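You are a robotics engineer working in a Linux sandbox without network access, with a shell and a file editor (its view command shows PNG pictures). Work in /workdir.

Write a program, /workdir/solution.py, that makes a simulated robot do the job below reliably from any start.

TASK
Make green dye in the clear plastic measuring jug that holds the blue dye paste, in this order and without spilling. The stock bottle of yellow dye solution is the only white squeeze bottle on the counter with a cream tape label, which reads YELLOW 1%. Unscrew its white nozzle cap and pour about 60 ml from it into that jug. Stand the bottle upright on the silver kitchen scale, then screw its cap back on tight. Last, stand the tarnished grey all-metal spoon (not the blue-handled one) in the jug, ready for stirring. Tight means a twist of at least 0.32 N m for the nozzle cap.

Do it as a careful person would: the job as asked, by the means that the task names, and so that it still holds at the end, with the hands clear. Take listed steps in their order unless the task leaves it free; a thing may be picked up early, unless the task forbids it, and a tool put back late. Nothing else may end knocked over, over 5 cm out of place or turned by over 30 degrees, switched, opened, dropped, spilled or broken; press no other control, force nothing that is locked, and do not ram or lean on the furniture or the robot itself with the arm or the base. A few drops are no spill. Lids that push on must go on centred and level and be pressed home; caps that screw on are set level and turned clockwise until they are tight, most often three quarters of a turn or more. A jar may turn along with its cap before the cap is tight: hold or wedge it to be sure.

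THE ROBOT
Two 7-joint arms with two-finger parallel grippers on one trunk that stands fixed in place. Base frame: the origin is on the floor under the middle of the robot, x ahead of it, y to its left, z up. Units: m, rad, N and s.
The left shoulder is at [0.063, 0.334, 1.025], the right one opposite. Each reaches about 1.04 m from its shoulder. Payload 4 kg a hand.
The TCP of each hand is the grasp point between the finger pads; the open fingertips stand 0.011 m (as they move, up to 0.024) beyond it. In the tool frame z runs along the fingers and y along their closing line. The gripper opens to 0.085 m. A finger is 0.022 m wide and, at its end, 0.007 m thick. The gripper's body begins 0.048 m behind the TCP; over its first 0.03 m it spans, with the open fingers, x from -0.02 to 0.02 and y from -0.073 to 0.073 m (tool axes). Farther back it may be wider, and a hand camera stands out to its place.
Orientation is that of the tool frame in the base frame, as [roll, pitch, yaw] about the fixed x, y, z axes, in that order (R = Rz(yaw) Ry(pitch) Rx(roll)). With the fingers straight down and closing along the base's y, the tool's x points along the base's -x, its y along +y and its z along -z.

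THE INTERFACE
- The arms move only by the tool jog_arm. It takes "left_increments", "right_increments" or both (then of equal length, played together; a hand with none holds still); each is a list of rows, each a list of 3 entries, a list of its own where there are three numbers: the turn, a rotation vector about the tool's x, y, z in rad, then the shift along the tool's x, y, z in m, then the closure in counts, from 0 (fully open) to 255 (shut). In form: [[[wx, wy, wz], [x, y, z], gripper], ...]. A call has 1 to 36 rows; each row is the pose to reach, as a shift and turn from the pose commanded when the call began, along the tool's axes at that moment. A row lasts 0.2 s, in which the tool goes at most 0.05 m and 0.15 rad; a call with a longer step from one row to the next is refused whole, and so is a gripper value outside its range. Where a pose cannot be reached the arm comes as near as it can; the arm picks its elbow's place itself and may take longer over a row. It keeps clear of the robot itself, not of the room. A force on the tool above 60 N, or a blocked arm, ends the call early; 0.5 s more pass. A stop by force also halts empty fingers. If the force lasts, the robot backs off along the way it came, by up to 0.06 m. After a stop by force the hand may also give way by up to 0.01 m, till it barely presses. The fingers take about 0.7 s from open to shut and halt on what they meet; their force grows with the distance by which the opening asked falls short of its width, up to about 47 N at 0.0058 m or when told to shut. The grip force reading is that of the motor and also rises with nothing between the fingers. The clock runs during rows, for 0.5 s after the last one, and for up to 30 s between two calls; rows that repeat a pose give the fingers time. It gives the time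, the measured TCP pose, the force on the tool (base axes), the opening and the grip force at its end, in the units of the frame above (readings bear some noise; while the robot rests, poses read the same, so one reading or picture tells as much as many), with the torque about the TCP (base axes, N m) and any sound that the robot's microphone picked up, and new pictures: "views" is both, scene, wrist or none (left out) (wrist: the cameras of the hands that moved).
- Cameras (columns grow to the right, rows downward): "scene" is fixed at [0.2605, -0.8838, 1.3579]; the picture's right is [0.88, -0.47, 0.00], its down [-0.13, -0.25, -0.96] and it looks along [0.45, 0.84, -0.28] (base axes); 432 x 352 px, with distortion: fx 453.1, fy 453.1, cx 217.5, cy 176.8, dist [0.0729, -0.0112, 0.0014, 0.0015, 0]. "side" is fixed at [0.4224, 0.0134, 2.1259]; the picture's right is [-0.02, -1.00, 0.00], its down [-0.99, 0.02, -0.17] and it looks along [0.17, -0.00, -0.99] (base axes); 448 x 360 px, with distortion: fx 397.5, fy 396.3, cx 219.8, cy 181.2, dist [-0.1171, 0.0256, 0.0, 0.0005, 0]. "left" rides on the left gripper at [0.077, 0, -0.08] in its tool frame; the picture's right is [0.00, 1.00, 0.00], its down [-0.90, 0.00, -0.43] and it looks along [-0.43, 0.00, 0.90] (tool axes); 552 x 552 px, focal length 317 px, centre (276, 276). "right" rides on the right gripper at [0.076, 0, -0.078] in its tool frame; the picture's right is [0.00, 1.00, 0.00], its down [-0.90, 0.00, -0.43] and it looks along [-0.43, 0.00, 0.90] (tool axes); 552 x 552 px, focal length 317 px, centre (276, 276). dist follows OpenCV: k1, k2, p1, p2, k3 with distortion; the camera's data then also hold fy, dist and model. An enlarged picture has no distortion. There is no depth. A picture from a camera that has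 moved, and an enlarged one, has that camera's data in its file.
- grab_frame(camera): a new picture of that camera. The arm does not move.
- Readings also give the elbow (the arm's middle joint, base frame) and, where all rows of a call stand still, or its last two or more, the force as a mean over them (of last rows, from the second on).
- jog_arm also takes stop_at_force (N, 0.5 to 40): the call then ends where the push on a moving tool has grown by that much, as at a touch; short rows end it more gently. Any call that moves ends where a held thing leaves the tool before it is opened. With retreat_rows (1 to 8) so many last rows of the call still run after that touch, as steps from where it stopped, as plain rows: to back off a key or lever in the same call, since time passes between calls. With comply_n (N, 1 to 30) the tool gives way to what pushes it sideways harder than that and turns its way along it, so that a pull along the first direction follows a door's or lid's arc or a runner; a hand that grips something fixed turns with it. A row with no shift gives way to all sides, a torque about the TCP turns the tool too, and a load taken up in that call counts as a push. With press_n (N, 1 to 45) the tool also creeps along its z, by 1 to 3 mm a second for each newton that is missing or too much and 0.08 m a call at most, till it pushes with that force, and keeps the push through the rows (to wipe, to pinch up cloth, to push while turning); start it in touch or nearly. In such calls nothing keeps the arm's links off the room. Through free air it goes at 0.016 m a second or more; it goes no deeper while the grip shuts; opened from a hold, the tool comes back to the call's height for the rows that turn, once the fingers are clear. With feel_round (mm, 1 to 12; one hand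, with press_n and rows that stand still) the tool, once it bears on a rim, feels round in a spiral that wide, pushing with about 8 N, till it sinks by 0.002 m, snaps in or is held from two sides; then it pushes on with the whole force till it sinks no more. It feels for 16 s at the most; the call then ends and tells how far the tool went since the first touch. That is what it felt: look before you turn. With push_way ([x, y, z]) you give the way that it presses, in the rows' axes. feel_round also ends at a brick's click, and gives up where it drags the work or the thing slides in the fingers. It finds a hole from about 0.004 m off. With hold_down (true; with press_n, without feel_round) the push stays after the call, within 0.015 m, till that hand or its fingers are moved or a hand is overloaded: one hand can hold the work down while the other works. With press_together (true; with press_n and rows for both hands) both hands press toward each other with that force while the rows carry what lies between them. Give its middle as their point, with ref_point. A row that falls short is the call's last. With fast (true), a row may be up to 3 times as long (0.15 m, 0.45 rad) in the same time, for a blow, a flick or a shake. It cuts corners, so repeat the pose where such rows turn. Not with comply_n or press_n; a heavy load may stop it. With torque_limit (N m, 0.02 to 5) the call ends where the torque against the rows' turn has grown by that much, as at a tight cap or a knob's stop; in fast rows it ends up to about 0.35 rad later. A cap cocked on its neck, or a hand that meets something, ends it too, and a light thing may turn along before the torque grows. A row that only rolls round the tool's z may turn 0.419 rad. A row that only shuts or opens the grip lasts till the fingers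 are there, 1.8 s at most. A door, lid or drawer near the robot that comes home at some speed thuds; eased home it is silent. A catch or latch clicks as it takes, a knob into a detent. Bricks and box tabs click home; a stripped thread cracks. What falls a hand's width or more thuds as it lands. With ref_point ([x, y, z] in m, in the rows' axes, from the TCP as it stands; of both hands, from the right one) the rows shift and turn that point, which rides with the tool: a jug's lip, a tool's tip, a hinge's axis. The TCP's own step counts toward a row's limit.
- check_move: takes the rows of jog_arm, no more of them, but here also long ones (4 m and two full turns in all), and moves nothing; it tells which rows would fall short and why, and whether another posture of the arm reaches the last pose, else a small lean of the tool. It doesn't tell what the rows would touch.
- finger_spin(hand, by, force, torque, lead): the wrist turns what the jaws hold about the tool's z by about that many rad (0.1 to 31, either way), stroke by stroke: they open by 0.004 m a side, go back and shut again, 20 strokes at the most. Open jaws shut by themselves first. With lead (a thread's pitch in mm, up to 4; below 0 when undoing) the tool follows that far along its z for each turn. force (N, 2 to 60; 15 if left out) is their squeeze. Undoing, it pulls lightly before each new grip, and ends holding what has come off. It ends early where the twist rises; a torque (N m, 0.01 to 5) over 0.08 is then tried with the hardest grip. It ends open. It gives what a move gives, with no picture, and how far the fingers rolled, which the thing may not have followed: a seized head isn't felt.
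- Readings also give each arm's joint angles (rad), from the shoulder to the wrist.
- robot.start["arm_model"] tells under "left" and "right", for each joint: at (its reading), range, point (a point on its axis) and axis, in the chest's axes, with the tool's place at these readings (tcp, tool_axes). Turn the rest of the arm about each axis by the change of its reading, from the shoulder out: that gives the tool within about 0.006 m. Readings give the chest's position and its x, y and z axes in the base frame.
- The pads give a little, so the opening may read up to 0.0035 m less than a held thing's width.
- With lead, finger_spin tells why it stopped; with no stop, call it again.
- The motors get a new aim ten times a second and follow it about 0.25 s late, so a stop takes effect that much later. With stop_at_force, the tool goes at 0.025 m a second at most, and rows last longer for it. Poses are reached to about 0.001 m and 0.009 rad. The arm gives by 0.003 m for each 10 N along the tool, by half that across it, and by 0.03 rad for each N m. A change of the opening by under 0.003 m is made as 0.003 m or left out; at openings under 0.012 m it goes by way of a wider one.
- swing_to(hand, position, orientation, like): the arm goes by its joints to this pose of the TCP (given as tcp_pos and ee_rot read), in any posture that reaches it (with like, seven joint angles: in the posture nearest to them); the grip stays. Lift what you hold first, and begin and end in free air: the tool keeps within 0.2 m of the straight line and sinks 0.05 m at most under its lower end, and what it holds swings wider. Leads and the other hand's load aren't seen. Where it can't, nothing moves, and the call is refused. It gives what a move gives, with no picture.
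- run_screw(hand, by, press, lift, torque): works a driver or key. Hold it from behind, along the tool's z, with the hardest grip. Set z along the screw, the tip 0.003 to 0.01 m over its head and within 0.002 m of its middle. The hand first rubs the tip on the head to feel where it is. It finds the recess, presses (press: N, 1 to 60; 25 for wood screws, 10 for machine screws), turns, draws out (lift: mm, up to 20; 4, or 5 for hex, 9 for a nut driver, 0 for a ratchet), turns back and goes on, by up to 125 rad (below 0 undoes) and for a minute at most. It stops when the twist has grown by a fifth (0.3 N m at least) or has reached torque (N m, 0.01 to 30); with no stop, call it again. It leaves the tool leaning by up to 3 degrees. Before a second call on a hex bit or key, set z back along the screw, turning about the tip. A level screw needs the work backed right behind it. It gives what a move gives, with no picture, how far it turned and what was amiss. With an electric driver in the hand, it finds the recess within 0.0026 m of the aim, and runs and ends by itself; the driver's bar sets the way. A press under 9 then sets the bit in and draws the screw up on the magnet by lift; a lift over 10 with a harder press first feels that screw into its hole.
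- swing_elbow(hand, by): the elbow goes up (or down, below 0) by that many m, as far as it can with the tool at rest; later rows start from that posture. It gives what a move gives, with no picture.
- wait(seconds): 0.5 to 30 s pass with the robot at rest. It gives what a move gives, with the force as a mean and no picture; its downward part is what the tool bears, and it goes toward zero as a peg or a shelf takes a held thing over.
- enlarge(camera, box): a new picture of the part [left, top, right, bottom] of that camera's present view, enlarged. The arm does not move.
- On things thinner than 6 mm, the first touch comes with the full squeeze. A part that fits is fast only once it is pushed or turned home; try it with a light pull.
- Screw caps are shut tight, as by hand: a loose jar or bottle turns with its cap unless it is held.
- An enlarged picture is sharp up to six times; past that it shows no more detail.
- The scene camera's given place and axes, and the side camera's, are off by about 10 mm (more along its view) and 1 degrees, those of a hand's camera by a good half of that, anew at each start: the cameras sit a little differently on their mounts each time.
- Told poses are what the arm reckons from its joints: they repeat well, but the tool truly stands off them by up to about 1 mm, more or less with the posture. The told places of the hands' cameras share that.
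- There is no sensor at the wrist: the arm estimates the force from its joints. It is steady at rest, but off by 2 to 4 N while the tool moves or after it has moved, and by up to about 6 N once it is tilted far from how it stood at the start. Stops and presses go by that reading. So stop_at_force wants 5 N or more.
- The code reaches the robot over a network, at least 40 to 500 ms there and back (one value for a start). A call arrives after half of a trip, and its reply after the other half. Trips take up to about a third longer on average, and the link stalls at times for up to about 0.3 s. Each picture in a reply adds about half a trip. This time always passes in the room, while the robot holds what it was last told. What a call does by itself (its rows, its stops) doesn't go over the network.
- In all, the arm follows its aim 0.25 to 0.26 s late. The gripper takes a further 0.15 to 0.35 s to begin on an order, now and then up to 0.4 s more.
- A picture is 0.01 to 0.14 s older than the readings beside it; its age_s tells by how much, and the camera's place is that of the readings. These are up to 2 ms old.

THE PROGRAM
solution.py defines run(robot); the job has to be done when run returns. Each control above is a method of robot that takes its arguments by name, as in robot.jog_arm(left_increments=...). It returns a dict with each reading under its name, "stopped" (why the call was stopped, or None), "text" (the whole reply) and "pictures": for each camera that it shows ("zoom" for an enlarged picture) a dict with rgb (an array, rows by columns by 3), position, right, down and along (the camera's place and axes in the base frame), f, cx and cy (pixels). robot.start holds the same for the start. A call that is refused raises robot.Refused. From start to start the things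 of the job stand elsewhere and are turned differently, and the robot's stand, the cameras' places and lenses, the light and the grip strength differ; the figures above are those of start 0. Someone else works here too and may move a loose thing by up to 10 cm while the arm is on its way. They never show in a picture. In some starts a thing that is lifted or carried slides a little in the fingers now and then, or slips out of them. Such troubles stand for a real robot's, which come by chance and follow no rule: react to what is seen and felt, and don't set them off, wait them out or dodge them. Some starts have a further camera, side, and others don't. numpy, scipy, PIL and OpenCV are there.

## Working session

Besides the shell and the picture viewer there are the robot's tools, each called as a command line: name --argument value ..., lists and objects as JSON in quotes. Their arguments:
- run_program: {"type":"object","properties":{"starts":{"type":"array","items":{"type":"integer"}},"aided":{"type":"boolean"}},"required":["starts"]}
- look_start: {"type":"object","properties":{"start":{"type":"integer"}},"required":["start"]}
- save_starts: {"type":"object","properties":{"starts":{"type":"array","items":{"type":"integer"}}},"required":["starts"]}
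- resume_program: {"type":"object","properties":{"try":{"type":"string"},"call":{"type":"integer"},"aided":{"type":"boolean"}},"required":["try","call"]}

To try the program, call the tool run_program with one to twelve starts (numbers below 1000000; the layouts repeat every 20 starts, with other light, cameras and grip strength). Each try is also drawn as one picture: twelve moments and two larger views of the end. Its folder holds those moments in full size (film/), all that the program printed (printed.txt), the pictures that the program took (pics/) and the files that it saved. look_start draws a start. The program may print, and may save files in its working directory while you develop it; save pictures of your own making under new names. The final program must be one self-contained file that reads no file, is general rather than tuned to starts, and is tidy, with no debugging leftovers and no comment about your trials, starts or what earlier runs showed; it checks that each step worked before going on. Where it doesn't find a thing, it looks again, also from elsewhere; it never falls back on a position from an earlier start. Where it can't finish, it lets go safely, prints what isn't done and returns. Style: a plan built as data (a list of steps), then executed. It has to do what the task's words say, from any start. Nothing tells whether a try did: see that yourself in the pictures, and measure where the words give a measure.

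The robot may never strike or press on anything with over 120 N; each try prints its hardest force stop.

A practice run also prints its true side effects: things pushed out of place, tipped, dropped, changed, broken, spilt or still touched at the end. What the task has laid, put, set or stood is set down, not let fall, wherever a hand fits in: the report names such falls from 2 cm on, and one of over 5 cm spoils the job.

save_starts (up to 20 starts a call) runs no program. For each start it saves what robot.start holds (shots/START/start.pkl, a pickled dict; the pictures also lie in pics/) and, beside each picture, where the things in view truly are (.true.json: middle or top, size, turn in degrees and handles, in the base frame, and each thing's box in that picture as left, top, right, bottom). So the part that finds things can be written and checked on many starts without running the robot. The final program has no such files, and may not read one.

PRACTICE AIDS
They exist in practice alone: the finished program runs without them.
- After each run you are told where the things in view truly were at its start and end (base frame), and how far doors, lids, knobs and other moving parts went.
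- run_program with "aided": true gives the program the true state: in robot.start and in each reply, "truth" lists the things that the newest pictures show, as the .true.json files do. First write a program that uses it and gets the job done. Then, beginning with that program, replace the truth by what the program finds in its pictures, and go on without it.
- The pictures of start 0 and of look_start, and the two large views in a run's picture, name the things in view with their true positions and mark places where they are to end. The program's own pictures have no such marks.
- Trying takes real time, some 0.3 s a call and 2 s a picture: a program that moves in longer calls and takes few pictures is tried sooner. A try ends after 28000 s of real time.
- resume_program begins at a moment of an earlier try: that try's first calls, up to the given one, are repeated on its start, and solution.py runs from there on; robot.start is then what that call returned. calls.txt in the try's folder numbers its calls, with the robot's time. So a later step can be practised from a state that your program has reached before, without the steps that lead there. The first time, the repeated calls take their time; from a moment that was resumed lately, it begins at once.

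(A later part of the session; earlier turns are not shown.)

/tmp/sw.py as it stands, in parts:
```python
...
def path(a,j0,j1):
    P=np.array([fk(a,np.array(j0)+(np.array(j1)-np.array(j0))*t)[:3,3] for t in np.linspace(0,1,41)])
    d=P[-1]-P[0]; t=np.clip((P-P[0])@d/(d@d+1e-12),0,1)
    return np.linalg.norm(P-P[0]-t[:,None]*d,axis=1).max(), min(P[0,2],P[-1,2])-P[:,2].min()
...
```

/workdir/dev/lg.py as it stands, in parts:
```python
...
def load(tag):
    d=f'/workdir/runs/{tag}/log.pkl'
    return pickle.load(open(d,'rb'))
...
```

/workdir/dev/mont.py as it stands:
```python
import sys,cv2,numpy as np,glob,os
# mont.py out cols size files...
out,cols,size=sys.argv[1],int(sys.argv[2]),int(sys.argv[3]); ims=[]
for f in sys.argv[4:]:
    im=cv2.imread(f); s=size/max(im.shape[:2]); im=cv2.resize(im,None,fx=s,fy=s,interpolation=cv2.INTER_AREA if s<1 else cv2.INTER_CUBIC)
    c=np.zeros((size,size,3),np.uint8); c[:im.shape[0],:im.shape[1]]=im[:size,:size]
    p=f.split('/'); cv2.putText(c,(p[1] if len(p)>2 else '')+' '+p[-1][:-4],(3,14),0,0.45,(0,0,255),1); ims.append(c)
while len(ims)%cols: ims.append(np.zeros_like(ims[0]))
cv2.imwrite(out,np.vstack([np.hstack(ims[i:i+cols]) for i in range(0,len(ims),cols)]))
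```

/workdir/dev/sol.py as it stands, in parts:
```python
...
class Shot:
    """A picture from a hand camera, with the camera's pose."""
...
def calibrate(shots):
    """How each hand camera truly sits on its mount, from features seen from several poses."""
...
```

run_program --starts '[656159,270853,780820,378951,836821,726985,991230,885388,778846,686704,970127,558792]'

```text
start 656159: the program ran to its end; ended at 388 s after 169 calls; force stops 0; side effects: none; picture: runs/027_start656159/film.png
truly, at the start (base frame, m): dye stock bottle middle [0.745, -0.202, 0.981], turned 91.0 degrees; plastic measuring jug middle [0.665, -0.061, 0.956], turned -149.0 degrees; kitchen scale pan top [0.748, -0.4, 0.918], turned -90.0 degrees; tarnished spoon middle [0.66, 0.328, 0.904], turned -90.0 degrees; mixing jug top [0.65, -0.07, 0.904], turned -149.0 degrees; blue-handled spoon middle [0.662, 0.155, 0.906], turned 73.0 degrees; nozzle cap middle [0.745, -0.202, 1.068], turned 91.0 degrees
truly, at the end (base frame, m): dye stock bottle middle [0.736, -0.403, 0.999], turned 32.0 degrees; plastic measuring jug middle [0.665, -0.061, 0.956], turned -149.0 degrees; kitchen scale pan top [0.748, -0.4, 0.918], turned -90.0 degrees; tarnished spoon middle [0.656, -0.094, 0.98], turned 105.0 degrees; mixing jug top [0.65, -0.07, 0.904], turned -149.0 degrees; nozzle cap middle [0.736, -0.403, 1.086], turned 101.0 degrees; blue-handled spoon middle [0.662, 0.155, 0.906], turned 73.0 degrees; kitchen scale tare button middle [0.644, -0.455, 0.919], slid to -0.0 (shut 0.0, open 0.002); ringed tablespoon measure middle [0.698, -0.006, 0.905], turned 166.0 degrees; teaspoon measure middle [0.732, 0.015, 0.902], turned 97.0 degrees; kitchen scale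 middle [0.73, -0.4, 0.909], turned -90.0 degrees; spoon ring middle [0.753, -0.008, 0.912], turned to -0.0 degrees (shut -40.0, open 40.0); eighth-teaspoon measure middle [0.803, 0.01, 0.903], turned to -0.0 degrees (shut -70.0, open 70.0); glass measuring cup middle [0.794, 0.312, 0.943], turned -50.0 degrees
truly, parts that move: dial turns from 0 (shut) to 355 (open) degrees: 0 at the start, 0 to 0 on the way, 0 at the end; kitchen scale tare button slides from 0 (shut) to 2 (open) mm: -0 at the start, -0 to -0 on the way, -0 at the end; eighth-teaspoon measure turns from -70 (shut) to 70 (open) degrees: -0 at the start, -0 to -0 on the way, -0 at the end; spoon ring turns from -40 (shut) to 40 (open) degrees: -0 at the start, -0 to -0 on the way, -0 at the end
find the bottle, jug, scale and spoon
take hold of the stock bottle
unscrew its cap
pour 60 ml into the jug
the bottle held 154 ml and now holds 94 ml
stand the bottle on the scale
screw its cap on tight
let go of the bottle
pick up the grey spoon
stand the spoon in the jug
take the hands clear
done, with about 60 ml poured

start 270853: the program ran to its end; ended at 336 s after 163 calls; force stops 0; side effects: none; picture: runs/027_start270853/film.png
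truly, at the start (base frame, m): dye stock bottle middle [0.722, -0.159, 0.981], turned -14.0 degrees; plastic measuring jug middle [0.615, -0.011, 0.956], turned -149.0 degrees; kitchen scale pan top [0.698, -0.35, 0.918], turned -90.0 degrees; tarnished spoon middle [0.599, 0.425, 0.904], turned -112.0 degrees; mixing jug top [0.6, -0.02, 0.904], turned -149.0 degrees; blue-handled spoon middle [0.612, 0.205, 0.906], turned 73.0 degrees; nozzle cap middle [0.721, -0.159, 1.068], turned -14.0 degrees; ringed tablespoon measure middle [0.648, 0.044, 0.905], turned 166.0 degrees
truly, at the end (base frame, m): dye stock bottle middle [0.691, -0.35, 0.999], turned -64.0 degrees; plastic measuring jug middle [0.615, -0.011, 0.956], turned -149.0 degrees; kitchen scale pan top [0.698, -0.35, 0.918], turned -90.0 degrees; tarnished spoon middle [0.604, -0.041, 0.979], turned 106.0 degrees; mixing jug top [0.6, -0.02, 0.904], turned -149.0 degrees; nozzle cap middle [0.691, -0.35, 1.086], turned 3.0 degrees; ringed tablespoon measure middle [0.648, 0.044, 0.905], turned 166.0 degrees; blue-handled spoon middle [0.612, 0.205, 0.906], turned 73.0 degrees; kitchen scale tare button middle [0.594, -0.405, 0.919], slid to -0.0 (shut 0.0, open 0.002); teaspoon measure middle [0.682, 0.065, 0.902], turned 97.0 degrees; spoon ring middle [0.703, 0.042, 0.912], turned to -0.0 degrees (shut -40.0, open 40.0); kitchen scale middle [0.68, -0.35, 0.909], turned -90.0 degrees; eighth-teaspoon measure middle [0.753, 0.06, 0.903], turned to -0.0 degrees (shut -70.0, open 70.0); half-teaspoon measure middle [0.761, -0.013, 0.902], turned 40.0 degrees; squeeze bottle middle [0.851, 0.181, 0.981], turned -70.0 degrees; glass measuring cup middle [0.744, 0.362, 0.943], turned -50.0 degrees
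truly, parts that move: kitchen scale tare button slides from 0 (shut) to 2 (open) mm: -0 at the start, -0 to -0 on the way, -0 at the end; dial turns from 0 (shut) to 355 (open) degrees: 0 at the start, 0 to 0 on the way, 0 at the end; spoon ring turns from -40 (shut) to 40 (open) degrees: -0 at the start, -0 to -0 on the way, -0 at the end; eighth-teaspoon measure turns from -70 (shut) to 70 (open) degrees: -0 at the start, -0 to -0 on the way, -0 at the end
find the bottle, jug, scale and spoon
take hold of the stock bottle
unscrew its cap
pour 60 ml into the jug
the bottle held 164 ml and now holds 104 ml
stand the bottle on the scale
screw its cap on tight
let go of the bottle
pick up the grey spoon
stand the spoon in the jug
take the hands clear
done, with about 60 ml poured

start 780820: the program ran to its end; ended at 350 s after 169 calls; force stops 0; side effects: none; picture: runs/027_start780820/film.png
truly, at the start (base frame, m): dye stock bottle middle [0.744, -0.221, 0.981], turned -11.0 degrees; plastic measuring jug middle [0.665, -0.011, 0.956], turned -149.0 degrees; kitchen scale pan top [0.748, -0.35, 0.918], turned -90.0 degrees; tarnished spoon middle [0.665, 0.417, 0.904], turned -87.0 degrees; mixing jug top [0.65, -0.02, 0.904], turned -149.0 degrees; blue-handled spoon middle [0.662, 0.205, 0.906], turned 73.0 degrees; nozzle cap middle [0.744, -0.221, 1.068], turned -11.0 degrees
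truly, at the end (base frame, m): dye stock bottle middle [0.74, -0.35, 0.999], turned -42.0 degrees; plastic measuring jug middle [0.665, -0.011, 0.956], turned -149.0 degrees; kitchen scale pan top [0.748, -0.35, 0.918], turned -90.0 degrees; tarnished spoon middle [0.655, -0.041, 0.979], turned 104.0 degrees; mixing jug top [0.65, -0.02, 0.904], turned -149.0 degrees; nozzle cap middle [0.74, -0.35, 1.086], turned 6.0 degrees; blue-handled spoon middle [0.662, 0.205, 0.906], turned 73.0 degrees; ringed tablespoon measure middle [0.698, 0.044, 0.905], turned 166.0 degrees; kitchen scale tare button middle [0.644, -0.405, 0.919], slid to -0.0 (shut 0.0, open 0.002); teaspoon measure middle [0.732, 0.065, 0.902], turned 97.0 degrees; kitchen scale middle [0.73, -0.35, 0.909], turned -90.0 degrees; eighth-teaspoon measure middle [0.803, 0.06, 0.903], turned to -0.0 degrees (shut -70.0, open 70.0); half-teaspoon measure middle [0.811, -0.013, 0.902], turned 40.0 degrees
truly, parts that move: kitchen scale tare button slides from 0 (shut) to 2 (open) mm: -0 at the start, -0 to -0 on the way, -0 at the end; dial turns from 0 (shut) to 355 (open) degrees: 0 at the start, 0 to 0 on the way, 0 at the end; eighth-teaspoon measure turns from -70 (shut) to 70 (open) degrees: -0 at the start, -0 to -0 on the way, -0 at the end; spoon ring turns from -40 (shut) to 40 (open) degrees: -0 at the start, -0 to -0 on the way, -0 at the end
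find the bottle, jug, scale and spoon
take hold of the stock bottle
unscrew its cap
pour 60 ml into the jug
the bottle held 176 ml and now holds 119 ml
stand the bottle on the scale
screw its cap on tight
let go of the bottle
pick up the grey spoon
stand the spoon in the jug
take the hands clear
done, with about 58 ml poured

start 378951: the program ran to its end; ended at 395 s after 163 calls; force stops 0; side effects: none; picture: runs/027_start378951/film.png
truly, at the start (base frame, m): dye stock bottle middle [0.588, -0.154, 0.981], turned 143.0 degrees; plastic measuring jug middle [0.615, -0.011, 0.956], turned -149.0 degrees; kitchen scale pan top [0.698, -0.35, 0.918], turned -90.0 degrees; tarnished spoon middle [0.61, 0.378, 0.904], turned -90.0 degrees; mixing jug top [0.6, -0.02, 0.904], turned -149.0 degrees; nozzle cap middle [0.588, -0.154, 1.068], turned 143.0 degrees; blue-handled spoon middle [0.612, 0.205, 0.906], turned 73.0 degrees; ringed tablespoon measure middle [0.648, 0.044, 0.905], turned 166.0 degrees; teaspoon measure middle [0.682, 0.065, 0.902], turned 97.0 degrees
truly, at the end (base frame, m): dye stock bottle middle [0.688, -0.354, 0.999], turned 62.0 degrees; plastic measuring jug middle [0.615, -0.011, 0.956], turned -149.0 degrees; kitchen scale pan top [0.698, -0.35, 0.918], turned -90.0 degrees; tarnished spoon middle [0.605, -0.041, 0.979], turned 104.0 degrees; mixing jug top [0.6, -0.02, 0.904], turned -149.0 degrees; nozzle cap middle [0.688, -0.354, 1.086], turned 139.0 degrees; ringed tablespoon measure middle [0.648, 0.044, 0.905], turned 166.0 degrees; blue-handled spoon middle [0.612, 0.205, 0.906], turned 73.0 degrees; kitchen scale tare button middle [0.594, -0.405, 0.919], slid to -0.0 (shut 0.0, open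 0.002); teaspoon measure middle [0.682, 0.065, 0.902], turned 97.0 degrees; spoon ring middle [0.703, 0.042, 0.912], turned to -0.0 degrees (shut -40.0, open 40.0); kitchen scale middle [0.68, -0.35, 0.909], turned -90.0 degrees; eighth-teaspoon measure middle [0.753, 0.06, 0.903], turned to -0.0 degrees (shut -70.0, open 70.0); half-teaspoon measure middle [0.761, -0.013, 0.902], turned 40.0 degrees; squeeze bottle middle [0.851, 0.181, 0.981], turned -70.0 degrees; glass measuring cup middle [0.744, 0.362, 0.943], turned -50.0 degrees
truly, parts that move: kitchen scale tare button slides from 0 (shut) to 2 (open) mm: -0 at the start, -0 to -0 on the way, -0 at the end; dial turns from 0 (shut) to 355 (open) degrees: 0 at the start, 0 to 0 on the way, 0 at the end; spoon ring turns from -40 (shut) to 40 (open) degrees: -0 at the start, -0 to -0 on the way, -0 at the end; eighth-teaspoon measure turns from -70 (shut) to 70 (open) degrees: -0 at the start, -0 to -0 on the way, -0 at the end
find the bottle, jug, scale and spoon
take hold of the stock bottle
unscrew its cap
pour 60 ml into the jug
the bottle held 134 ml and now holds 77 ml
stand the bottle on the scale
screw its cap on tight
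let go of the bottle
pick up the grey spoon
stand the spoon in the jug
take the hands clear
done, with about 56 ml poured

start 836821: the program ran to its end; ended at 393 s after 178 calls; force stops 0; side effects: none; picture: runs/027_start836821/film.png
truly, at the start (base frame, m): dye stock bottle middle [0.77, -0.11, 0.981], turned -79.0 degrees; plastic measuring jug middle [0.665, 0.039, 0.956], turned -149.0 degrees; kitchen scale pan top [0.748, -0.3, 0.918], turned -90.0 degrees; tarnished spoon middle [0.66, 0.428, 0.904], turned -90.0 degrees; mixing jug top [0.65, 0.03, 0.904], turned -149.0 degrees
truly, at the end (base frame, m): dye stock bottle middle [0.74, -0.302, 0.999], turned -133.0 degrees; plastic measuring jug middle [0.665, 0.039, 0.956], turned -149.0 degrees; kitchen scale pan top [0.748, -0.3, 0.918], turned -90.0 degrees; tarnished spoon middle [0.655, 0.009, 0.979], turned 103.0 degrees; mixing jug top [0.65, 0.03, 0.904], turned -149.0 degrees; nozzle cap middle [0.74, -0.302, 1.086], turned -48.0 degrees; kitchen scale tare button middle [0.644, -0.355, 0.919], slid to -0.0 (shut 0.0, open 0.002); ringed tablespoon measure middle [0.698, 0.094, 0.905], turned 166.0 degrees; blue-handled spoon middle [0.662, 0.255, 0.906], turned 73.0 degrees; kitchen scale middle [0.73, -0.3, 0.909], turned -90.0 degrees; teaspoon measure middle [0.732, 0.115, 0.902], turned 97.0 degrees; spoon ring middle [0.753, 0.092, 0.912], turned to -0.0 degrees (shut -40.0, open 40.0); eighth-teaspoon measure middle [0.803, 0.11, 0.903], turned to -0.0 degrees (shut -70.0, open 70.0); half-teaspoon measure middle [0.811, 0.037, 0.902], turned 40.0 degrees
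truly, parts that move: kitchen scale tare button slides from 0 (shut) to 2 (open) mm: -0 at the start, -0 to -0 on the way, -0 at the end; dial turns from 0 (shut) to 355 (open) degrees: 0 at the start, 0 to 0 on the way, 0 at the end; spoon ring turns from -40 (shut) to 40 (open) degrees: -0 at the start, -0 to -0 on the way, -0 at the end; eighth-teaspoon measure turns from -70 (shut) to 70 (open) degrees: -0 at the start, -0 to -0 on the way, -0 at the end
find the bottle, jug, scale and spoon
take hold of the stock bottle
unscrew its cap
pour 60 ml into the jug
the bottle held 142 ml and now holds 80 ml
stand the bottle on the scale
screw its cap on tight
let go of the bottle
pick up the grey spoon
stand the spoon in the jug
take the hands clear
done, with about 62 ml poured

start 726985: the program ran to its end; ended at 380 s after 163 calls; force stops 0; side effects: none; picture: runs/027_start726985/film.png
truly, at the start (base frame, m): dye stock bottle middle [0.707, -0.204, 0.981], turned 115.0 degrees; plastic measuring jug middle [0.665, -0.011, 0.956], turned -149.0 degrees; kitchen scale pan top [0.748, -0.35, 0.918], turned -90.0 degrees; tarnished spoon middle [0.66, 0.378, 0.904], turned -90.0 degrees; mixing jug top [0.65, -0.02, 0.904], turned -149.0 degrees; nozzle cap middle [0.707, -0.204, 1.068], turned 115.0 degrees; blue-handled spoon middle [0.662, 0.205, 0.906], turned 73.0 degrees; ringed tablespoon measure middle [0.698, 0.044, 0.905], turned 166.0 degrees
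truly, at the end (base frame, m): dye stock bottle middle [0.739, -0.35, 0.999], turned 84.0 degrees; plastic measuring jug middle [0.665, -0.011, 0.956], turned -149.0 degrees; kitchen scale pan top [0.748, -0.35, 0.918], turned -90.0 degrees; tarnished spoon middle [0.655, -0.041, 0.979], turned 104.0 degrees; mixing jug top [0.65, -0.02, 0.904], turned -149.0 degrees; nozzle cap middle [0.739, -0.35, 1.086], turned 132.0 degrees; blue-handled spoon middle [0.662, 0.205, 0.906], turned 73.0 degrees; ringed tablespoon measure middle [0.698, 0.044, 0.905], turned 166.0 degrees; kitchen scale tare button middle [0.644, -0.405, 0.919], slid to -0.0 (shut 0.0, open 0.002); teaspoon measure middle [0.732, 0.065, 0.902], turned 97.0 degrees; kitchen scale middle [0.73, -0.35, 0.909], turned -90.0 degrees; spoon ring middle [0.753, 0.042, 0.912], turned to -0.0 degrees (shut -40.0, open 40.0); eighth-teaspoon measure middle [0.803, 0.06, 0.903], turned to -0.0 degrees (shut -70.0, open 70.0); half-teaspoon measure middle [0.811, -0.013, 0.902], turned 40.0 degrees
truly, parts that move: kitchen scale tare button slides from 0 (shut) to 2 (open) mm: -0 at the start, -0 to -0 on the way, -0 at the end; dial turns from 0 (shut) to 355 (open) degrees: 0 at the start, 0 to 0 on the way, 0 at the end; eighth-teaspoon measure turns from -70 (shut) to 70 (open) degrees: -0 at the start, -0 to -0 on the way, -0 at the end; spoon ring turns from -40 (shut) to 40 (open) degrees: -0 at the start, -0 to -0 on the way, -0 at the end
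find the bottle, jug, scale and spoon
take hold of the stock bottle
unscrew its cap
pour 60 ml into the jug
the bottle held 172 ml and now holds 111 ml
stand the bottle on the scale
screw its cap on tight
let go of the bottle
pick up the grey spoon
stand the spoon in the jug
take the hands clear
done, with about 61 ml poured

start 991230: the program ran to its end; ended at 399 s after 163 calls; force stops 0; side effects: none; picture: runs/027_start991230/film.png
truly, at the start (base frame, m): dye stock bottle middle [0.66, -0.105, 0.981], turned 6.0 degrees; plastic measuring jug middle [0.665, 0.039, 0.956], turned -149.0 degrees; kitchen scale pan top [0.748, -0.3, 0.918], turned -90.0 degrees; tarnished spoon middle [0.644, 0.469, 0.904], turned -63.0 degrees; mixing jug top [0.65, 0.03, 0.904], turned -149.0 degrees; nozzle cap middle [0.66, -0.105, 1.068], turned 6.0 degrees; ringed tablespoon measure middle [0.698, 0.094, 0.905], turned 166.0 degrees
truly, at the end (base frame, m): dye stock bottle middle [0.741, -0.304, 0.999], turned -44.0 degrees; plastic measuring jug middle [0.665, 0.039, 0.956], turned -149.0 degrees; kitchen scale pan top [0.748, -0.3, 0.918], turned -90.0 degrees; tarnished spoon middle [0.654, 0.009, 0.979], turned 105.0 degrees; mixing jug top [0.65, 0.03, 0.904], turned -149.0 degrees; nozzle cap middle [0.741, -0.304, 1.086], turned 13.0 degrees; kitchen scale tare button middle [0.644, -0.355, 0.919], slid to -0.0 (shut 0.0, open 0.002); ringed tablespoon measure middle [0.698, 0.094, 0.905], turned 166.0 degrees; blue-handled spoon middle [0.662, 0.255, 0.906], turned 73.0 degrees; kitchen scale middle [0.73, -0.3, 0.909], turned -90.0 degrees; teaspoon measure middle [0.732, 0.115, 0.902], turned 97.0 degrees; spoon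 ring middle [0.753, 0.092, 0.912], turned to -0.0 degrees (shut -40.0, open 40.0); eighth-teaspoon measure middle [0.803, 0.11, 0.903], turned to -0.0 degrees (shut -70.0, open 70.0); half-teaspoon measure middle [0.811, 0.037, 0.902], turned 40.0 degrees
truly, parts that move: kitchen scale tare button slides from 0 (shut) to 2 (open) mm: -0 at the start, -0 to -0 on the way, -0 at the end; dial turns from 0 (shut) to 355 (open) degrees: 0 at the start, 0 to 0 on the way, 0 at the end; eighth-teaspoon measure turns from -70 (shut) to 70 (open) degrees: -0 at the start, -0 to -0 on the way, -0 at the end; spoon ring turns from -40 (shut) to 40 (open) degrees: -0 at the start, -0 to -0 on the way, -0 at the end
find the bottle, jug, scale and spoon
take hold of the stock bottle
unscrew its cap
pour 60 ml into the jug
the bottle held 172 ml and now holds 112 ml
stand the bottle on the scale
screw its cap on tight
let go of the bottle
pick up the grey spoon
stand the spoon in the jug
take the hands clear
done, with about 60 ml poured

start 885388: the program ran to its end; ended at 340 s after 163 calls; force stops 0; side effects: none; picture: runs/027_start885388/film.png
truly, at the start (base frame, m): dye stock bottle middle [0.741, -0.2, 0.981], turned -177.0 degrees; plastic measuring jug middle [0.665, -0.011, 0.956], turned -149.0 degrees; kitchen scale pan top [0.748, -0.35, 0.918], turned -90.0 degrees; tarnished spoon middle [0.646, 0.448, 0.904], turned 80.0 degrees; mixing jug top [0.65, -0.02, 0.904], turned -149.0 degrees; blue-handled spoon middle [0.662, 0.205, 0.906], turned 73.0 degrees; nozzle cap middle [0.741, -0.2, 1.068], turned -177.0 degrees
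truly, at the end (base frame, m): dye stock bottle middle [0.741, -0.352, 0.999], turned 152.0 degrees; plastic measuring jug middle [0.665, -0.011, 0.956], turned -149.0 degrees; kitchen scale pan top [0.748, -0.35, 0.918], turned -90.0 degrees; tarnished spoon middle [0.655, -0.041, 0.979], turned 104.0 degrees; mixing jug top [0.65, -0.02, 0.904], turned -149.0 degrees; nozzle cap middle [0.741, -0.352, 1.086], turned -162.0 degrees; blue-handled spoon middle [0.662, 0.205, 0.906], turned 73.0 degrees; ringed tablespoon measure middle [0.698, 0.044, 0.905], turned 166.0 degrees; kitchen scale tare button middle [0.644, -0.405, 0.919], slid to -0.0 (shut 0.0, open 0.002); teaspoon measure middle [0.732, 0.065, 0.902], turned 97.0 degrees; kitchen scale middle [0.73, -0.35, 0.909], turned -90.0 degrees; spoon ring middle [0.753, 0.042, 0.912], turned to -0.0 degrees (shut -40.0, open 40.0); eighth-teaspoon measure middle [0.803, 0.06, 0.903], turned to -0.0 degrees (shut -70.0, open 70.0); half-teaspoon measure middle [0.811, -0.013, 0.902], turned 40.0 degrees
truly, parts that move: dial turns from 0 (shut) to 355 (open) degrees: 0 at the start, 0 to 0 on the way, 0 at the end; kitchen scale tare button slides from 0 (shut) to 2 (open) mm: -0 at the start, -0 to -0 on the way, -0 at the end; eighth-teaspoon measure turns from -70 (shut) to 70 (open) degrees: -0 at the start, -0 to -0 on the way, -0 at the end; spoon ring turns from -40 (shut) to 40 (open) degrees: -0 at the start, -0 to -0 on the way, -0 at the end
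find the bottle, jug, scale and spoon
take hold of the stock bottle
unscrew its cap
pour 60 ml into the jug
the bottle held 136 ml and now holds 78 ml
stand the bottle on the scale
screw its cap on tight
let go of the bottle
pick up the grey spoon
stand the spoon in the jug
take the hands clear
done, with about 58 ml poured

start 778846: the program ran to its end; ended at 369 s after 163 calls; force stops 0; side effects: none; picture: runs/027_start778846/film.png
truly, at the start (base frame, m): dye stock bottle middle [0.674, -0.155, 0.981], turned -23.0 degrees; plastic measuring jug middle [0.615, 0.039, 0.956], turned -149.0 degrees; kitchen scale pan top [0.698, -0.3, 0.918], turned -90.0 degrees; tarnished spoon middle [0.61, 0.428, 0.904], turned -90.0 degrees; mixing jug top [0.6, 0.03, 0.904], turned -149.0 degrees; nozzle cap middle [0.674, -0.155, 1.068], turned -23.0 degrees; blue-handled spoon middle [0.612, 0.255, 0.906], turned 73.0 degrees; ringed tablespoon measure middle [0.648, 0.094, 0.905], turned 166.0 degrees; kitchen scale tare button middle [0.594, -0.355, 0.919], slid to -0.0 (shut 0.0, open 0.002)
truly, at the end (base frame, m): dye stock bottle middle [0.691, -0.298, 0.999], turned -56.0 degrees; plastic measuring jug middle [0.615, 0.039, 0.956], turned -149.0 degrees; kitchen scale pan top [0.698, -0.3, 0.918], turned -90.0 degrees; tarnished spoon middle [0.608, 0.01, 0.979], turned 104.0 degrees; mixing jug top [0.6, 0.03, 0.904], turned -149.0 degrees; nozzle cap middle [0.691, -0.298, 1.086], turned -8.0 degrees; ringed tablespoon measure middle [0.648, 0.094, 0.905], turned 166.0 degrees; kitchen scale tare button middle [0.594, -0.355, 0.919], slid to -0.0 (shut 0.0, open 0.002); blue-handled spoon middle [0.612, 0.255, 0.906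], turned 73.0 degrees; teaspoon measure middle [0.682, 0.115, 0.902], turned 97.0 degrees; spoon ring middle [0.703, 0.092, 0.912], turned to -0.0 degrees (shut -40.0, open 40.0); kitchen scale middle [0.68, -0.3, 0.909], turned -90.0 degrees; eighth-teaspoon measure middle [0.753, 0.11, 0.903], turned to -0.0 degrees (shut -70.0, open 70.0); half-teaspoon measure middle [0.761, 0.037, 0.902], turned 40.0 degrees; squeeze bottle middle [0.851, 0.231, 0.981], turned -70.0 degrees
truly, parts that move: kitchen scale tare button slides from 0 (shut) to 2 (open) mm: -0 at the start, -0 to -0 on the way, -0 at the end; dial turns from 0 (shut) to 355 (open) degrees: 0 at the start, 0 to 0 on the way, 0 at the end; spoon ring turns from -40 (shut) to 40 (open) degrees: -0 at the start, -0 to -0 on the way, -0 at the end; eighth-teaspoon measure turns from -70 (shut) to 70 (open) degrees: -0 at the start, -0 to -0 on the way, -0 at the end
find the bottle, jug, scale and spoon
take hold of the stock bottle
unscrew its cap
pour 60 ml into the jug
the bottle held 140 ml and now holds 85 ml
stand the bottle on the scale
screw its cap on tight
let go of the bottle
pick up the grey spoon
stand the spoon in the jug
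take the hands clear
done, with about 56 ml poured

start 686704: the program ran to its end; ended at 363 s after 165 calls; force stops 0; side effects: none; picture: runs/027_start686704/film.png
truly, at the start (base frame, m): dye stock bottle middle [0.59, -0.154, 0.981], turned 150.0 degrees; plastic measuring jug middle [0.565, -0.011, 0.956], turned -149.0 degrees; kitchen scale pan top [0.648, -0.35, 0.918], turned -90.0 degrees; tarnished spoon middle [0.526, 0.515, 0.904], turned -94.0 degrees; mixing jug top [0.55, -0.02, 0.904], turned -149.0 degrees; nozzle cap middle [0.59, -0.154, 1.068], turned 150.0 degrees; blue-handled spoon middle [0.562, 0.205, 0.906], turned 73.0 degrees; ringed tablespoon measure middle [0.598, 0.044, 0.905], turned 166.0 degrees; teaspoon measure middle [0.632, 0.065, 0.902], turned 97.0 degrees; kitchen scale tare button middle [0.544, -0.405, 0.919], slid to -0.0 (shut 0.0, open 0.002)
truly, at the end (base frame, m): dye stock bottle middle [0.638, -0.349, 0.999], turned 92.0 degrees; plastic measuring jug middle [0.565, -0.011, 0.956], turned -149.0 degrees; kitchen scale pan top [0.648, -0.35, 0.918], turned -90.0 degrees; tarnished spoon middle [0.555, -0.041, 0.979], turned 104.0 degrees; mixing jug top [0.55, -0.02, 0.904], turned -149.0 degrees; nozzle cap middle [0.638, -0.349, 1.086], turned 158.0 degrees; ringed tablespoon measure middle [0.598, 0.044, 0.905], turned 166.0 degrees; blue-handled spoon middle [0.562, 0.205, 0.906], turned 73.0 degrees; teaspoon measure middle [0.632, 0.065, 0.902], turned 97.0 degrees; spoon ring middle [0.653, 0.042, 0.912], turned to -0.0 degrees (shut -40.0, open 40.0); kitchen scale tare button middle [0.544, -0.405, 0.919], slid to -0.0 (shut 0.0, open 0.002); eighth-teaspoon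 measure middle [0.703, 0.06, 0.903], turned to -0.0 degrees (shut -70.0, open 70.0); kitchen scale middle [0.63, -0.35, 0.909], turned -90.0 degrees; half-teaspoon measure middle [0.711, -0.013, 0.902], turned 40.0 degrees; squeeze bottle middle [0.801, 0.181, 0.981], turned -70.0 degrees; glass measuring cup middle [0.694, 0.362, 0.943], turned -50.0 degrees
truly, parts that move: kitchen scale tare button slides from 0 (shut) to 2 (open) mm: -0 at the start, -0 to -0 on the way, -0 at the end; dial turns from 0 (shut) to 355 (open) degrees: 0 at the start, 0 to 0 on the way, 0 at the end; spoon ring turns from -40 (shut) to 40 (open) degrees: -0 at the start, -0 to -0 on the way, -0 at the end; eighth-teaspoon measure turns from -70 (shut) to 70 (open) degrees: -0 at the start, -0 to -0 on the way, -0 at the end
find the bottle, jug, scale and spoon
take hold of the stock bottle
unscrew its cap
pour 60 ml into the jug
the bottle held 138 ml and now holds 77 ml
stand the bottle on the scale
screw its cap on tight
let go of the bottle
pick up the grey spoon
stand the spoon in the jug
take the hands clear
done, with about 60 ml poured

start 970127: the program ran to its end; ended at 364 s after 179 calls; force stops 0; side effects: none; picture: runs/027_start970127/film.png
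truly, at the start (base frame, m): dye stock bottle middle [0.583, -0.156, 0.981], turned -46.0 degrees; plastic measuring jug middle [0.615, -0.011, 0.956], turned -149.0 degrees; kitchen scale pan top [0.698, -0.35, 0.918], turned -90.0 degrees; tarnished spoon middle [0.61, 0.378, 0.904], turned -90.0 degrees; mixing jug top [0.6, -0.02, 0.904], turned -149.0 degrees; nozzle cap middle [0.583, -0.156, 1.068], turned -46.0 degrees; ringed tablespoon measure middle [0.648, 0.044, 0.905], turned 166.0 degrees; blue-handled spoon middle [0.612, 0.205, 0.906], turned 73.0 degrees; teaspoon measure middle [0.682, 0.065, 0.902], turned 97.0 degrees
truly, at the end (base frame, m): dye stock bottle middle [0.691, -0.349, 0.999], turned -87.0 degrees; plastic measuring jug middle [0.615, -0.011, 0.956], turned -149.0 degrees; kitchen scale pan top [0.698, -0.35, 0.918], turned -90.0 degrees; tarnished spoon middle [0.607, -0.041, 0.979], turned 104.0 degrees; mixing jug top [0.6, -0.02, 0.904], turned -149.0 degrees; nozzle cap middle [0.691, -0.349, 1.086], turned -39.0 degrees; ringed tablespoon measure middle [0.648, 0.044, 0.905], turned 166.0 degrees; blue-handled spoon middle [0.612, 0.205, 0.906], turned 73.0 degrees; kitchen scale tare button middle [0.594, -0.405, 0.919], slid to -0.0 (shut 0.0, open 0.002); teaspoon measure middle [0.682, 0.065, 0.902], turned 97.0 degrees; spoon ring middle [0.703, 0.042, 0.912], turned to -0.0 degrees (shut -40.0, open 40.0); kitchen scale middle [0.68, -0.35, 0.909], turned -90.0 degrees; eighth-teaspoon measure middle [0.753, 0.06, 0.903], turned to -0.0 degrees (shut -70.0, open 70.0); half-teaspoon measure middle [0.761, -0.013, 0.902], turned 40.0 degrees; squeeze bottle middle [0.851, 0.181, 0.981], turned -70.0 degrees;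 glass measuring cup middle [0.744, 0.362, 0.943], turned -50.0 degrees
truly, parts that move: kitchen scale tare button slides from 0 (shut) to 2 (open) mm: -0 at the start, -0 to -0 on the way, -0 at the end; dial turns from 0 (shut) to 355 (open) degrees: 0 at the start, 0 to 0 on the way, 0 at the end; spoon ring turns from -40 (shut) to 40 (open) degrees: -0 at the start, -0 to -0 on the way, -0 at the end; eighth-teaspoon measure turns from -70 (shut) to 70 (open) degrees: -0 at the start, -0 to -0 on the way, -0 at the end
find the bottle, jug, scale and spoon
take hold of the stock bottle
unscrew its cap
pour 60 ml into the jug
stopped: the bottle has slipped
set the bottle down
take hold of the stock bottle
pour 60 ml into the jug
the bottle held 156 ml and now holds 92 ml
stand the bottle on the scale
screw its cap on tight
let go of the bottle
pick up the grey spoon
stand the spoon in the jug
take the hands clear
done, with about 64 ml poured

start 558792: the program ran to its end; ended at 353 s after 129 calls; force stops 1, the hardest at 73 N; side effects: stock yellow is still touched; stock yellow/cap is still touched; picture: runs/027_start558792/film.png
truly, at the start (base frame, m): dye stock bottle middle [0.67, -0.195, 0.981], turned -20.0 degrees; plastic measuring jug middle [0.615, -0.011, 0.956], turned -149.0 degrees; kitchen scale pan top [0.698, -0.35, 0.918], turned -90.0 degrees; tarnished spoon middle [0.61, 0.378, 0.904], turned -90.0 degrees; mixing jug top [0.6, -0.02, 0.904], turned -149.0 degrees; ringed tablespoon measure middle [0.648, 0.044, 0.905], turned 166.0 degrees; blue-handled spoon middle [0.612, 0.205, 0.906], turned 73.0 degrees; nozzle cap middle [0.67, -0.195, 1.068], turned -20.0 degrees; teaspoon measure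 middle [0.682, 0.065, 0.902], turned 97.0 degrees
truly, at the end (base frame, m): dye stock bottle middle [0.463, -0.245, 1.096], turned -111.0 degrees; plastic measuring jug middle [0.615, -0.011, 0.956], turned -149.0 degrees; kitchen scale pan top [0.698, -0.35, 0.918], turned -90.0 degrees; tarnished spoon middle [0.61, 0.378, 0.904], turned -90.0 degrees; mixing jug top [0.6, -0.02, 0.904], turned -149.0 degrees; nozzle cap middle [0.493, -0.252, 1.183], turned 23.0 degrees; kitchen scale tare button middle [0.594, -0.405, 0.919], slid to -0.0 (shut 0.0, open 0.002); kitchen scale middle [0.68, -0.35, 0.909], turned -90.0 degrees; blue-handled spoon middle [0.612, 0.205, 0.906], turned 73.0 degrees; ringed tablespoon measure middle [0.648, 0.044, 0.905], turned 166.0 degrees; narrow powder spatula middle [0.791, -0.12, 0.904], turned -87.0 degrees; paper towel middle [0.807, -0.14, 0.9], its own corners [[0.719, -0.056, 0.9], [0.746, -0.245, 0.9], [0.895, -0.223, 0.9], [0.868, -0.035, 0.9]], 100% lying open
truly, parts that move: dial turns from 0 (shut) to 355 (open) degrees: 0 at the start, 0 to 0 on the way, 0 at the end; kitchen scale tare button slides from 0 (shut) to 2 (open) mm: -0 at the start, -0 to -0 on the way, -0 at the end; spoon ring turns from -40 (shut) to 40 (open) degrees: -0 at the start, -0 to -0 on the way, -0 at the end; eighth-teaspoon measure turns from -70 (shut) to 70 (open) degrees: -0 at the start, -0 to -0 on the way, -0 at the end
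find the bottle, jug, scale and spoon
take hold of the stock bottle
unscrew its cap
pour 60 ml into the jug
the bottle held 167 ml and now holds 113 ml
stand the bottle on the scale
screw its cap on tight
stopped: the right hand cannot reach [ 0.69 -0.35  1.14]
while letting go: the cap has slipped
not done: screw its cap on tight; let go of the bottle; pick up the grey spoon; stand the spoon in the jug; take the hands clear
```

```bash
cd /workdir; sed -n 85,129p runs/027_start558792/calls.txt | tr '\n' ';'; echo; ls runs/027_start558792/ runs/027_start558792/film; ls runs/027_start558792/pics/*.png | xargs -n1 basename | tr '\n' ' '; cat runs/027_start558792/pics/$(ls runs/027_start558792/pics | grep json | tail -1)
```

```text
85 256.5 s swing_to;86 256.9 s grab_frame;87 259.1 s jog_arm;88 259.6 s grab_frame;89 266.0 s jog_arm;90 266.5 s grab_frame;91 267.8 s grab_frame;92 271.4 s jog_arm;93 271.9 s grab_frame;94 274.4 s jog_arm;95 276.5 s jog_arm;96 278.0 s jog_arm;97 280.5 s wait;98 280.9 s grab_frame;99 283.1 s jog_arm;100 285.4 s jog_arm;101 285.9 s grab_frame;102 290.4 s swing_to;103 292.1 s jog_arm;104 292.6 s grab_frame;105 295.6 s jog_arm;106 298.0 s jog_arm;107 300.3 s jog_arm;108 300.8 s grab_frame;109 303.5 s jog_arm;110 305.5 s jog_arm;111 307.4 s jog_arm;112 307.9 s grab_frame;113 310.7 s jog_arm;114 313.2 s jog_arm;115 315.6 s jog_arm;116 316.1 s grab_frame;117 318.8 s jog_arm;118 320.8 s jog_arm;119 322.0 s jog_arm;120 323.4 s jog_arm;121 325.1 s jog_arm;122 326.8 s jog_arm;123 329.6 s jog_arm;124 338.6 s swing_to;125 345.2 s swing_to;126 347.6 s jog_arm;127 348.8 s jog_arm;128 350.1 s jog_arm;129 353.2 s jog_arm;
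runs/027_start558792/:
calls.txt
film
film.png
pics
printed.txt
solution.py

runs/027_start558792/film:
00_0s.png
01_35s.png
02_48s.png
03_72s.png
04_104s.png
05_129s.png
06_152s.png
07_181s.png
08_218s.png
09_266s.png
10_296s.png
11_353s.png
000_left.png 000_right.png 000_scene.png 000_side.png 003_right.png 005_right.png 008_left.png 011_left.png 014_left.png 016_left.png 019_left.png 022_right.png 024_right.png 028_right.png 034_left.png 039_left.png 044_left.png 046_left.png 050_left.png 054_right.png 083_right.png 087_left.png 090_left.png 093_left.png 095_right.png 098_left.png 101_left.png 102_right.png 108_left.png 110_right.png 112_left.png 115_left.png 116_right.png 118_left.png 124_left.png 127_left.png 130_right.png 135_left.png 139_right.png 144_left.png {"position": [0.626, -0.294, 1.0802], "right": [-0.6434, -0.7655, -0.0093], "down": [-0.3218, 0.2815, -0.904], "along": [0.6946, -0.5786, -0.4274], "f": 317.1, "cx": 276.0, "cy": 276.0, "age_s": 0.027}
```

View /workdir/runs/027_start558792/film.png

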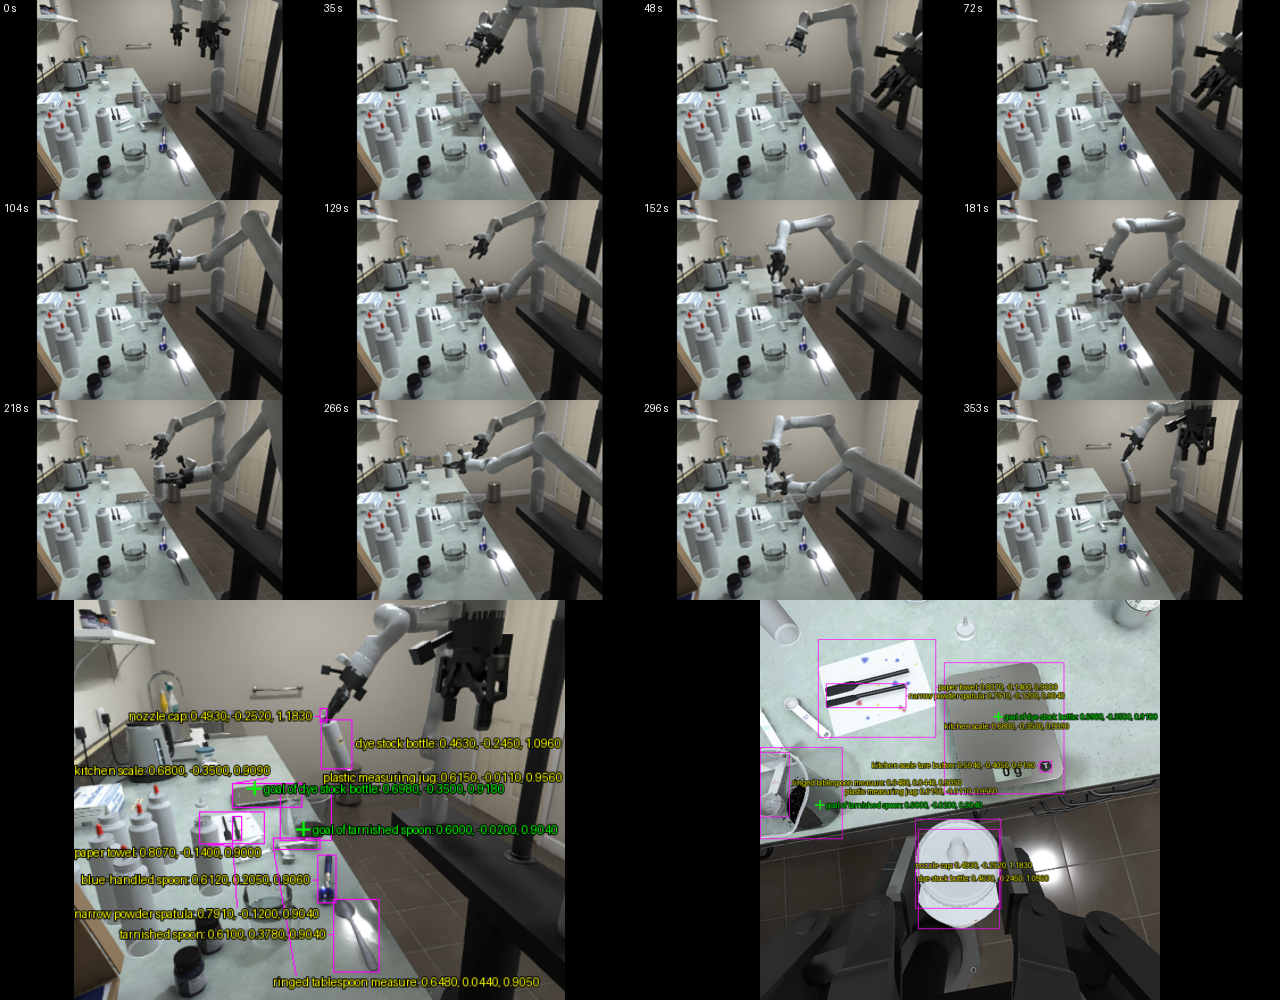

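```bash
cd /workdir; P=runs/027_start558792/pics; python dev/mont.py /tmp/m.png 3 552 $P/124_left.png $P/127_left.png $P/130_right.png $P/135_left.png $P/139_right.png $P/144_left.png; for f in 127_left 130_right 135_left 139_right 144_left; do cat $P/$f.json; echo; done
```

```text
{"position": [0.6266, -0.2942, 1.0807], "right": [-0.6413, -0.7672, -0.0021], "down": [-0.3294, 0.2778, -0.9024], "along": [0.6929, -0.5781, -0.4309], "f": 317.1, "cx": 276.0, "cy": 276.0, "age_s": 0.024}
{"position": [0.6689, -0.3654, 1.2458], "right": [0.7329, -0.6803, 0.009], "down": [-0.6768, -0.7303, -0.0922], "along": [0.0693, 0.0615, -0.9957], "f": 317.1, "cx": 276.0, "cy": 276.0, "age_s": 0.028}
{"position": [0.6267, -0.2941, 1.0808], "right": [-0.6435, -0.7654, -0.0051], "down": [-0.328, 0.2819, -0.9017], "along": [0.6915, -0.5786, -0.4324], "f": 317.1, "cx": 276.0, "cy": 276.0, "age_s": 0.025}
{"position": [0.6793, -0.3629, 1.244], "right": [0.7332, -0.6801, -0.0069], "down": [-0.6786, -0.7308, -0.0734], "along": [0.0449, 0.0585, -0.9973], "f": 317.1, "cx": 276.0, "cy": 276.0, "age_s": 0.05}
{"position": [0.626, -0.294, 1.0802], "right": [-0.6434, -0.7655, -0.0093], "down": [-0.3218, 0.2815, -0.904], "along": [0.6946, -0.5786, -0.4274], "f": 317.1, "cx": 276.0, "cy": 276.0, "age_s": 0.027}
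```

View /tmp/m.png

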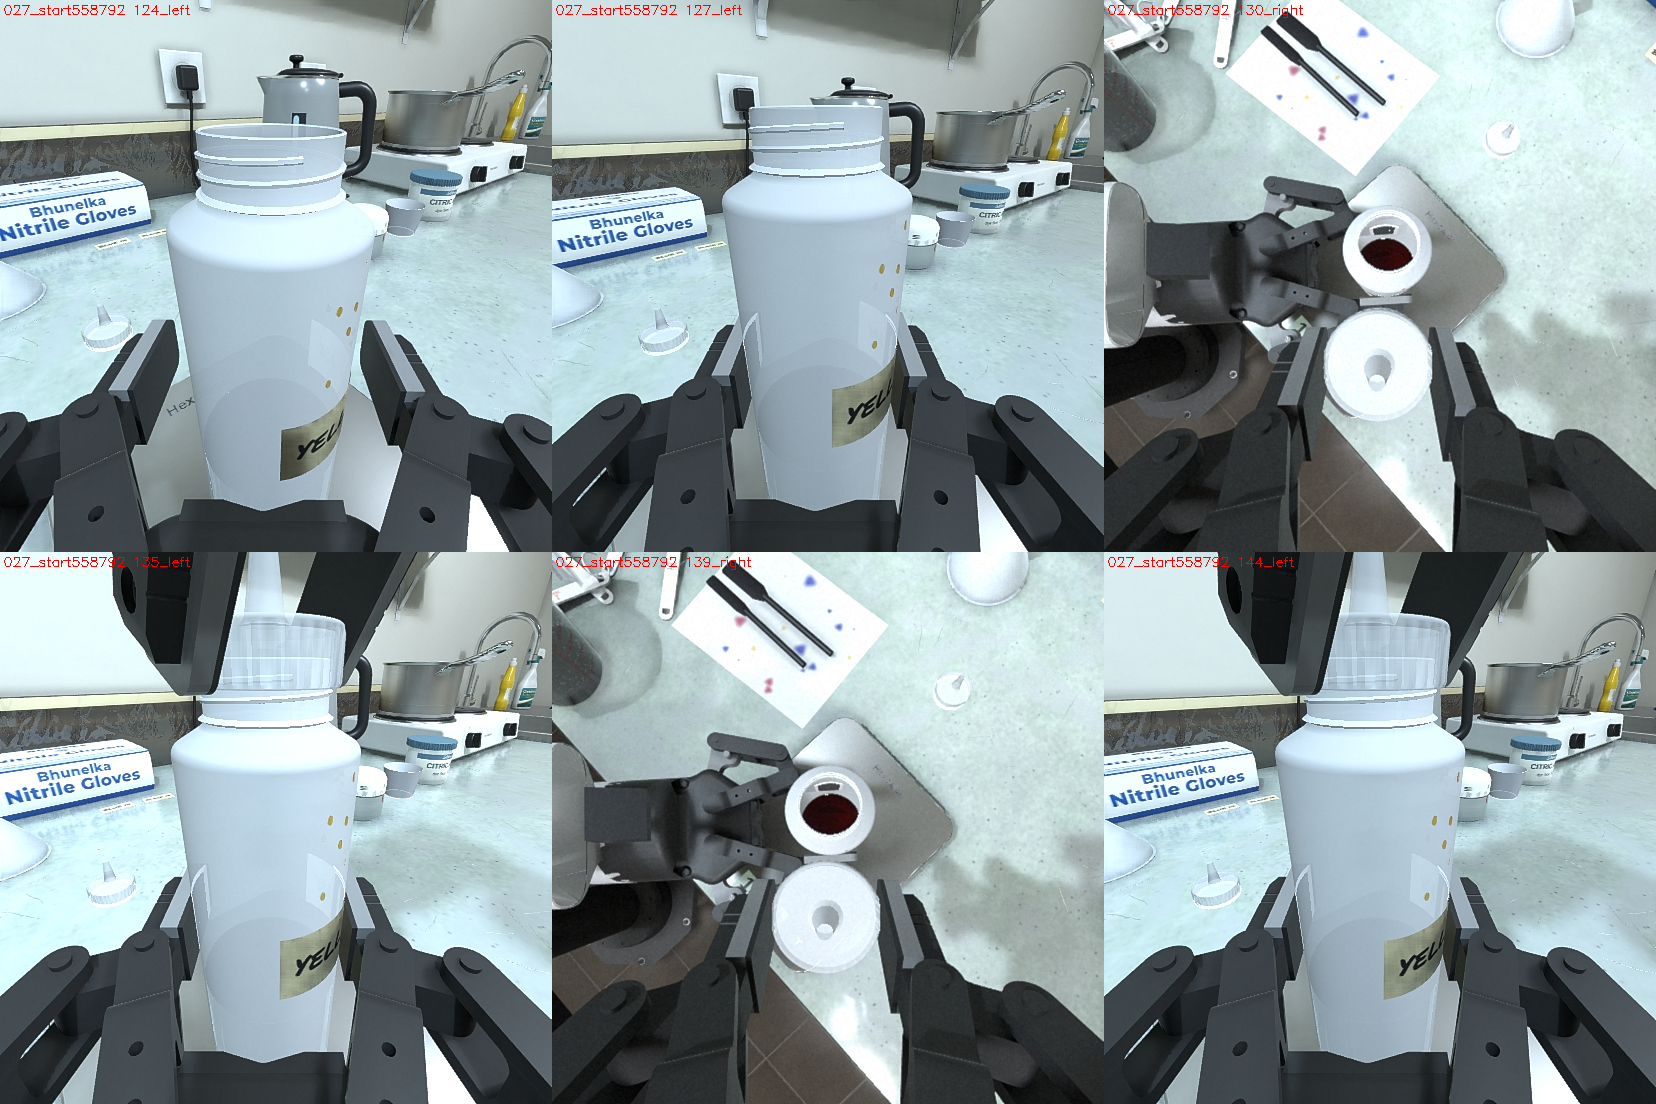

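```bash
cd /workdir/dev; sed -n 30,60p lg.py; cat > /tmp/a.py <<'EOF'
import sys; sys.path.insert(0,'/workdir/dev')
from lg import *
import sol as S, json
from PIL import Image
D='/workdir/runs/027_start558792/pics/'
def P(n):
    j=json.load(open(D+n+'.json')); j['rgb']=np.array(Image.open(D+n+'.png').convert('RGB')); return j
names='003_right 005_right 008_left 011_left 014_left 016_left 019_left 022_right 024_right 028_right'.split()
shots=[S.Shot(P(n),n[4:],np.eye(4)) for n in names]
mounts,k=S.calibrate(shots); print(k,[(m[:3,3]*1000).round(1) for m in mounts.values()])
pickle.dump(mounts,open('/tmp/m558.pkl','wb'))
EOF
python /tmp/a.py; sed -n 1,45p ../runs/027_start558792/calls.txt | tr '\n' ';'
```

```text
    for (outline,frame),col in zip(items,[(0,0,255),(0,200,0),(255,0,0)]):
        eye=(np.linalg.inv(frame)@shot.pose)[None,:3,3]
        P,_=outline(np.float32(eye)); uv=shot.project(P[0]@frame[:3,:3].T+frame[:3,3])
        for u in (uv-box[:2]+0.5)*zoom-0.5: cv2.circle(im,(int(round(u[0]*4)),int(round(u[1]*4))),6,col,-1,cv2.LINE_AA,2)
    return im

def run_pics(tag):
    """pictures of a run without a log"""
    import json,os
    out=[]
    for f in sorted(glob.glob(f'/workdir/runs/{tag}/pics/*.json')):
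        if os.path.basename(f).startswith('000'): continue
        d=json.load(open(f)); d['rgb']=cv2.imread(f[:-5]+'.png')[...,::-1]; out.append((os.path.basename(f)[:-5],d))
    return out
747 [array([ 1.7,  0.7, -5.8]), array([ 1.9, -1.1,  6.1])]
1 12.2 s swing_to;2 12.6 s grab_frame;3 15.8 s swing_to;4 16.3 s grab_frame;5 29.0 s swing_to;6 29.5 s grab_frame;7 35.1 s swing_to;8 35.6 s grab_frame;9 41.3 s swing_to;10 41.8 s grab_frame;11 44.6 s swing_to;12 45.1 s grab_frame;13 48.5 s swing_to;14 48.9 s grab_frame;15 61.1 s swing_to;16 61.5 s grab_frame;17 65.7 s swing_to;18 66.1 s grab_frame;19 71.5 s swing_to;20 72.0 s grab_frame;21 90.1 s swing_to;22 98.4 s swing_to;23 100.4 s jog_arm;24 100.9 s grab_frame;25 103.7 s jog_arm;26 111.8 s swing_to;27 112.4 s grab_frame;28 113.9 s swing_to;29 122.0 s swing_to;30 124.0 s jog_arm;31 124.4 s grab_frame;32 126.2 s jog_arm;33 126.7 s grab_frame;34 129.0 s jog_arm;35 131.3 s jog_arm;36 131.8 s grab_frame;37 141.1 s swing_to;38 143.1 s jog_arm;39 143.6 s grab_frame;40 145.4 s jog_arm;41 147.8 s jog_arm;42 151.7 s jog_arm;43 154.1 s jog_arm;44 157.4 s jog_arm;45 158.6 s jog_arm;
```

save_starts --starts '[558792]'

```text
shots/558792: start.pkl, pics/000_scene.true.json, pics/000_right.true.json, pics/000_left.true.json, pics/000_side.true.json
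```

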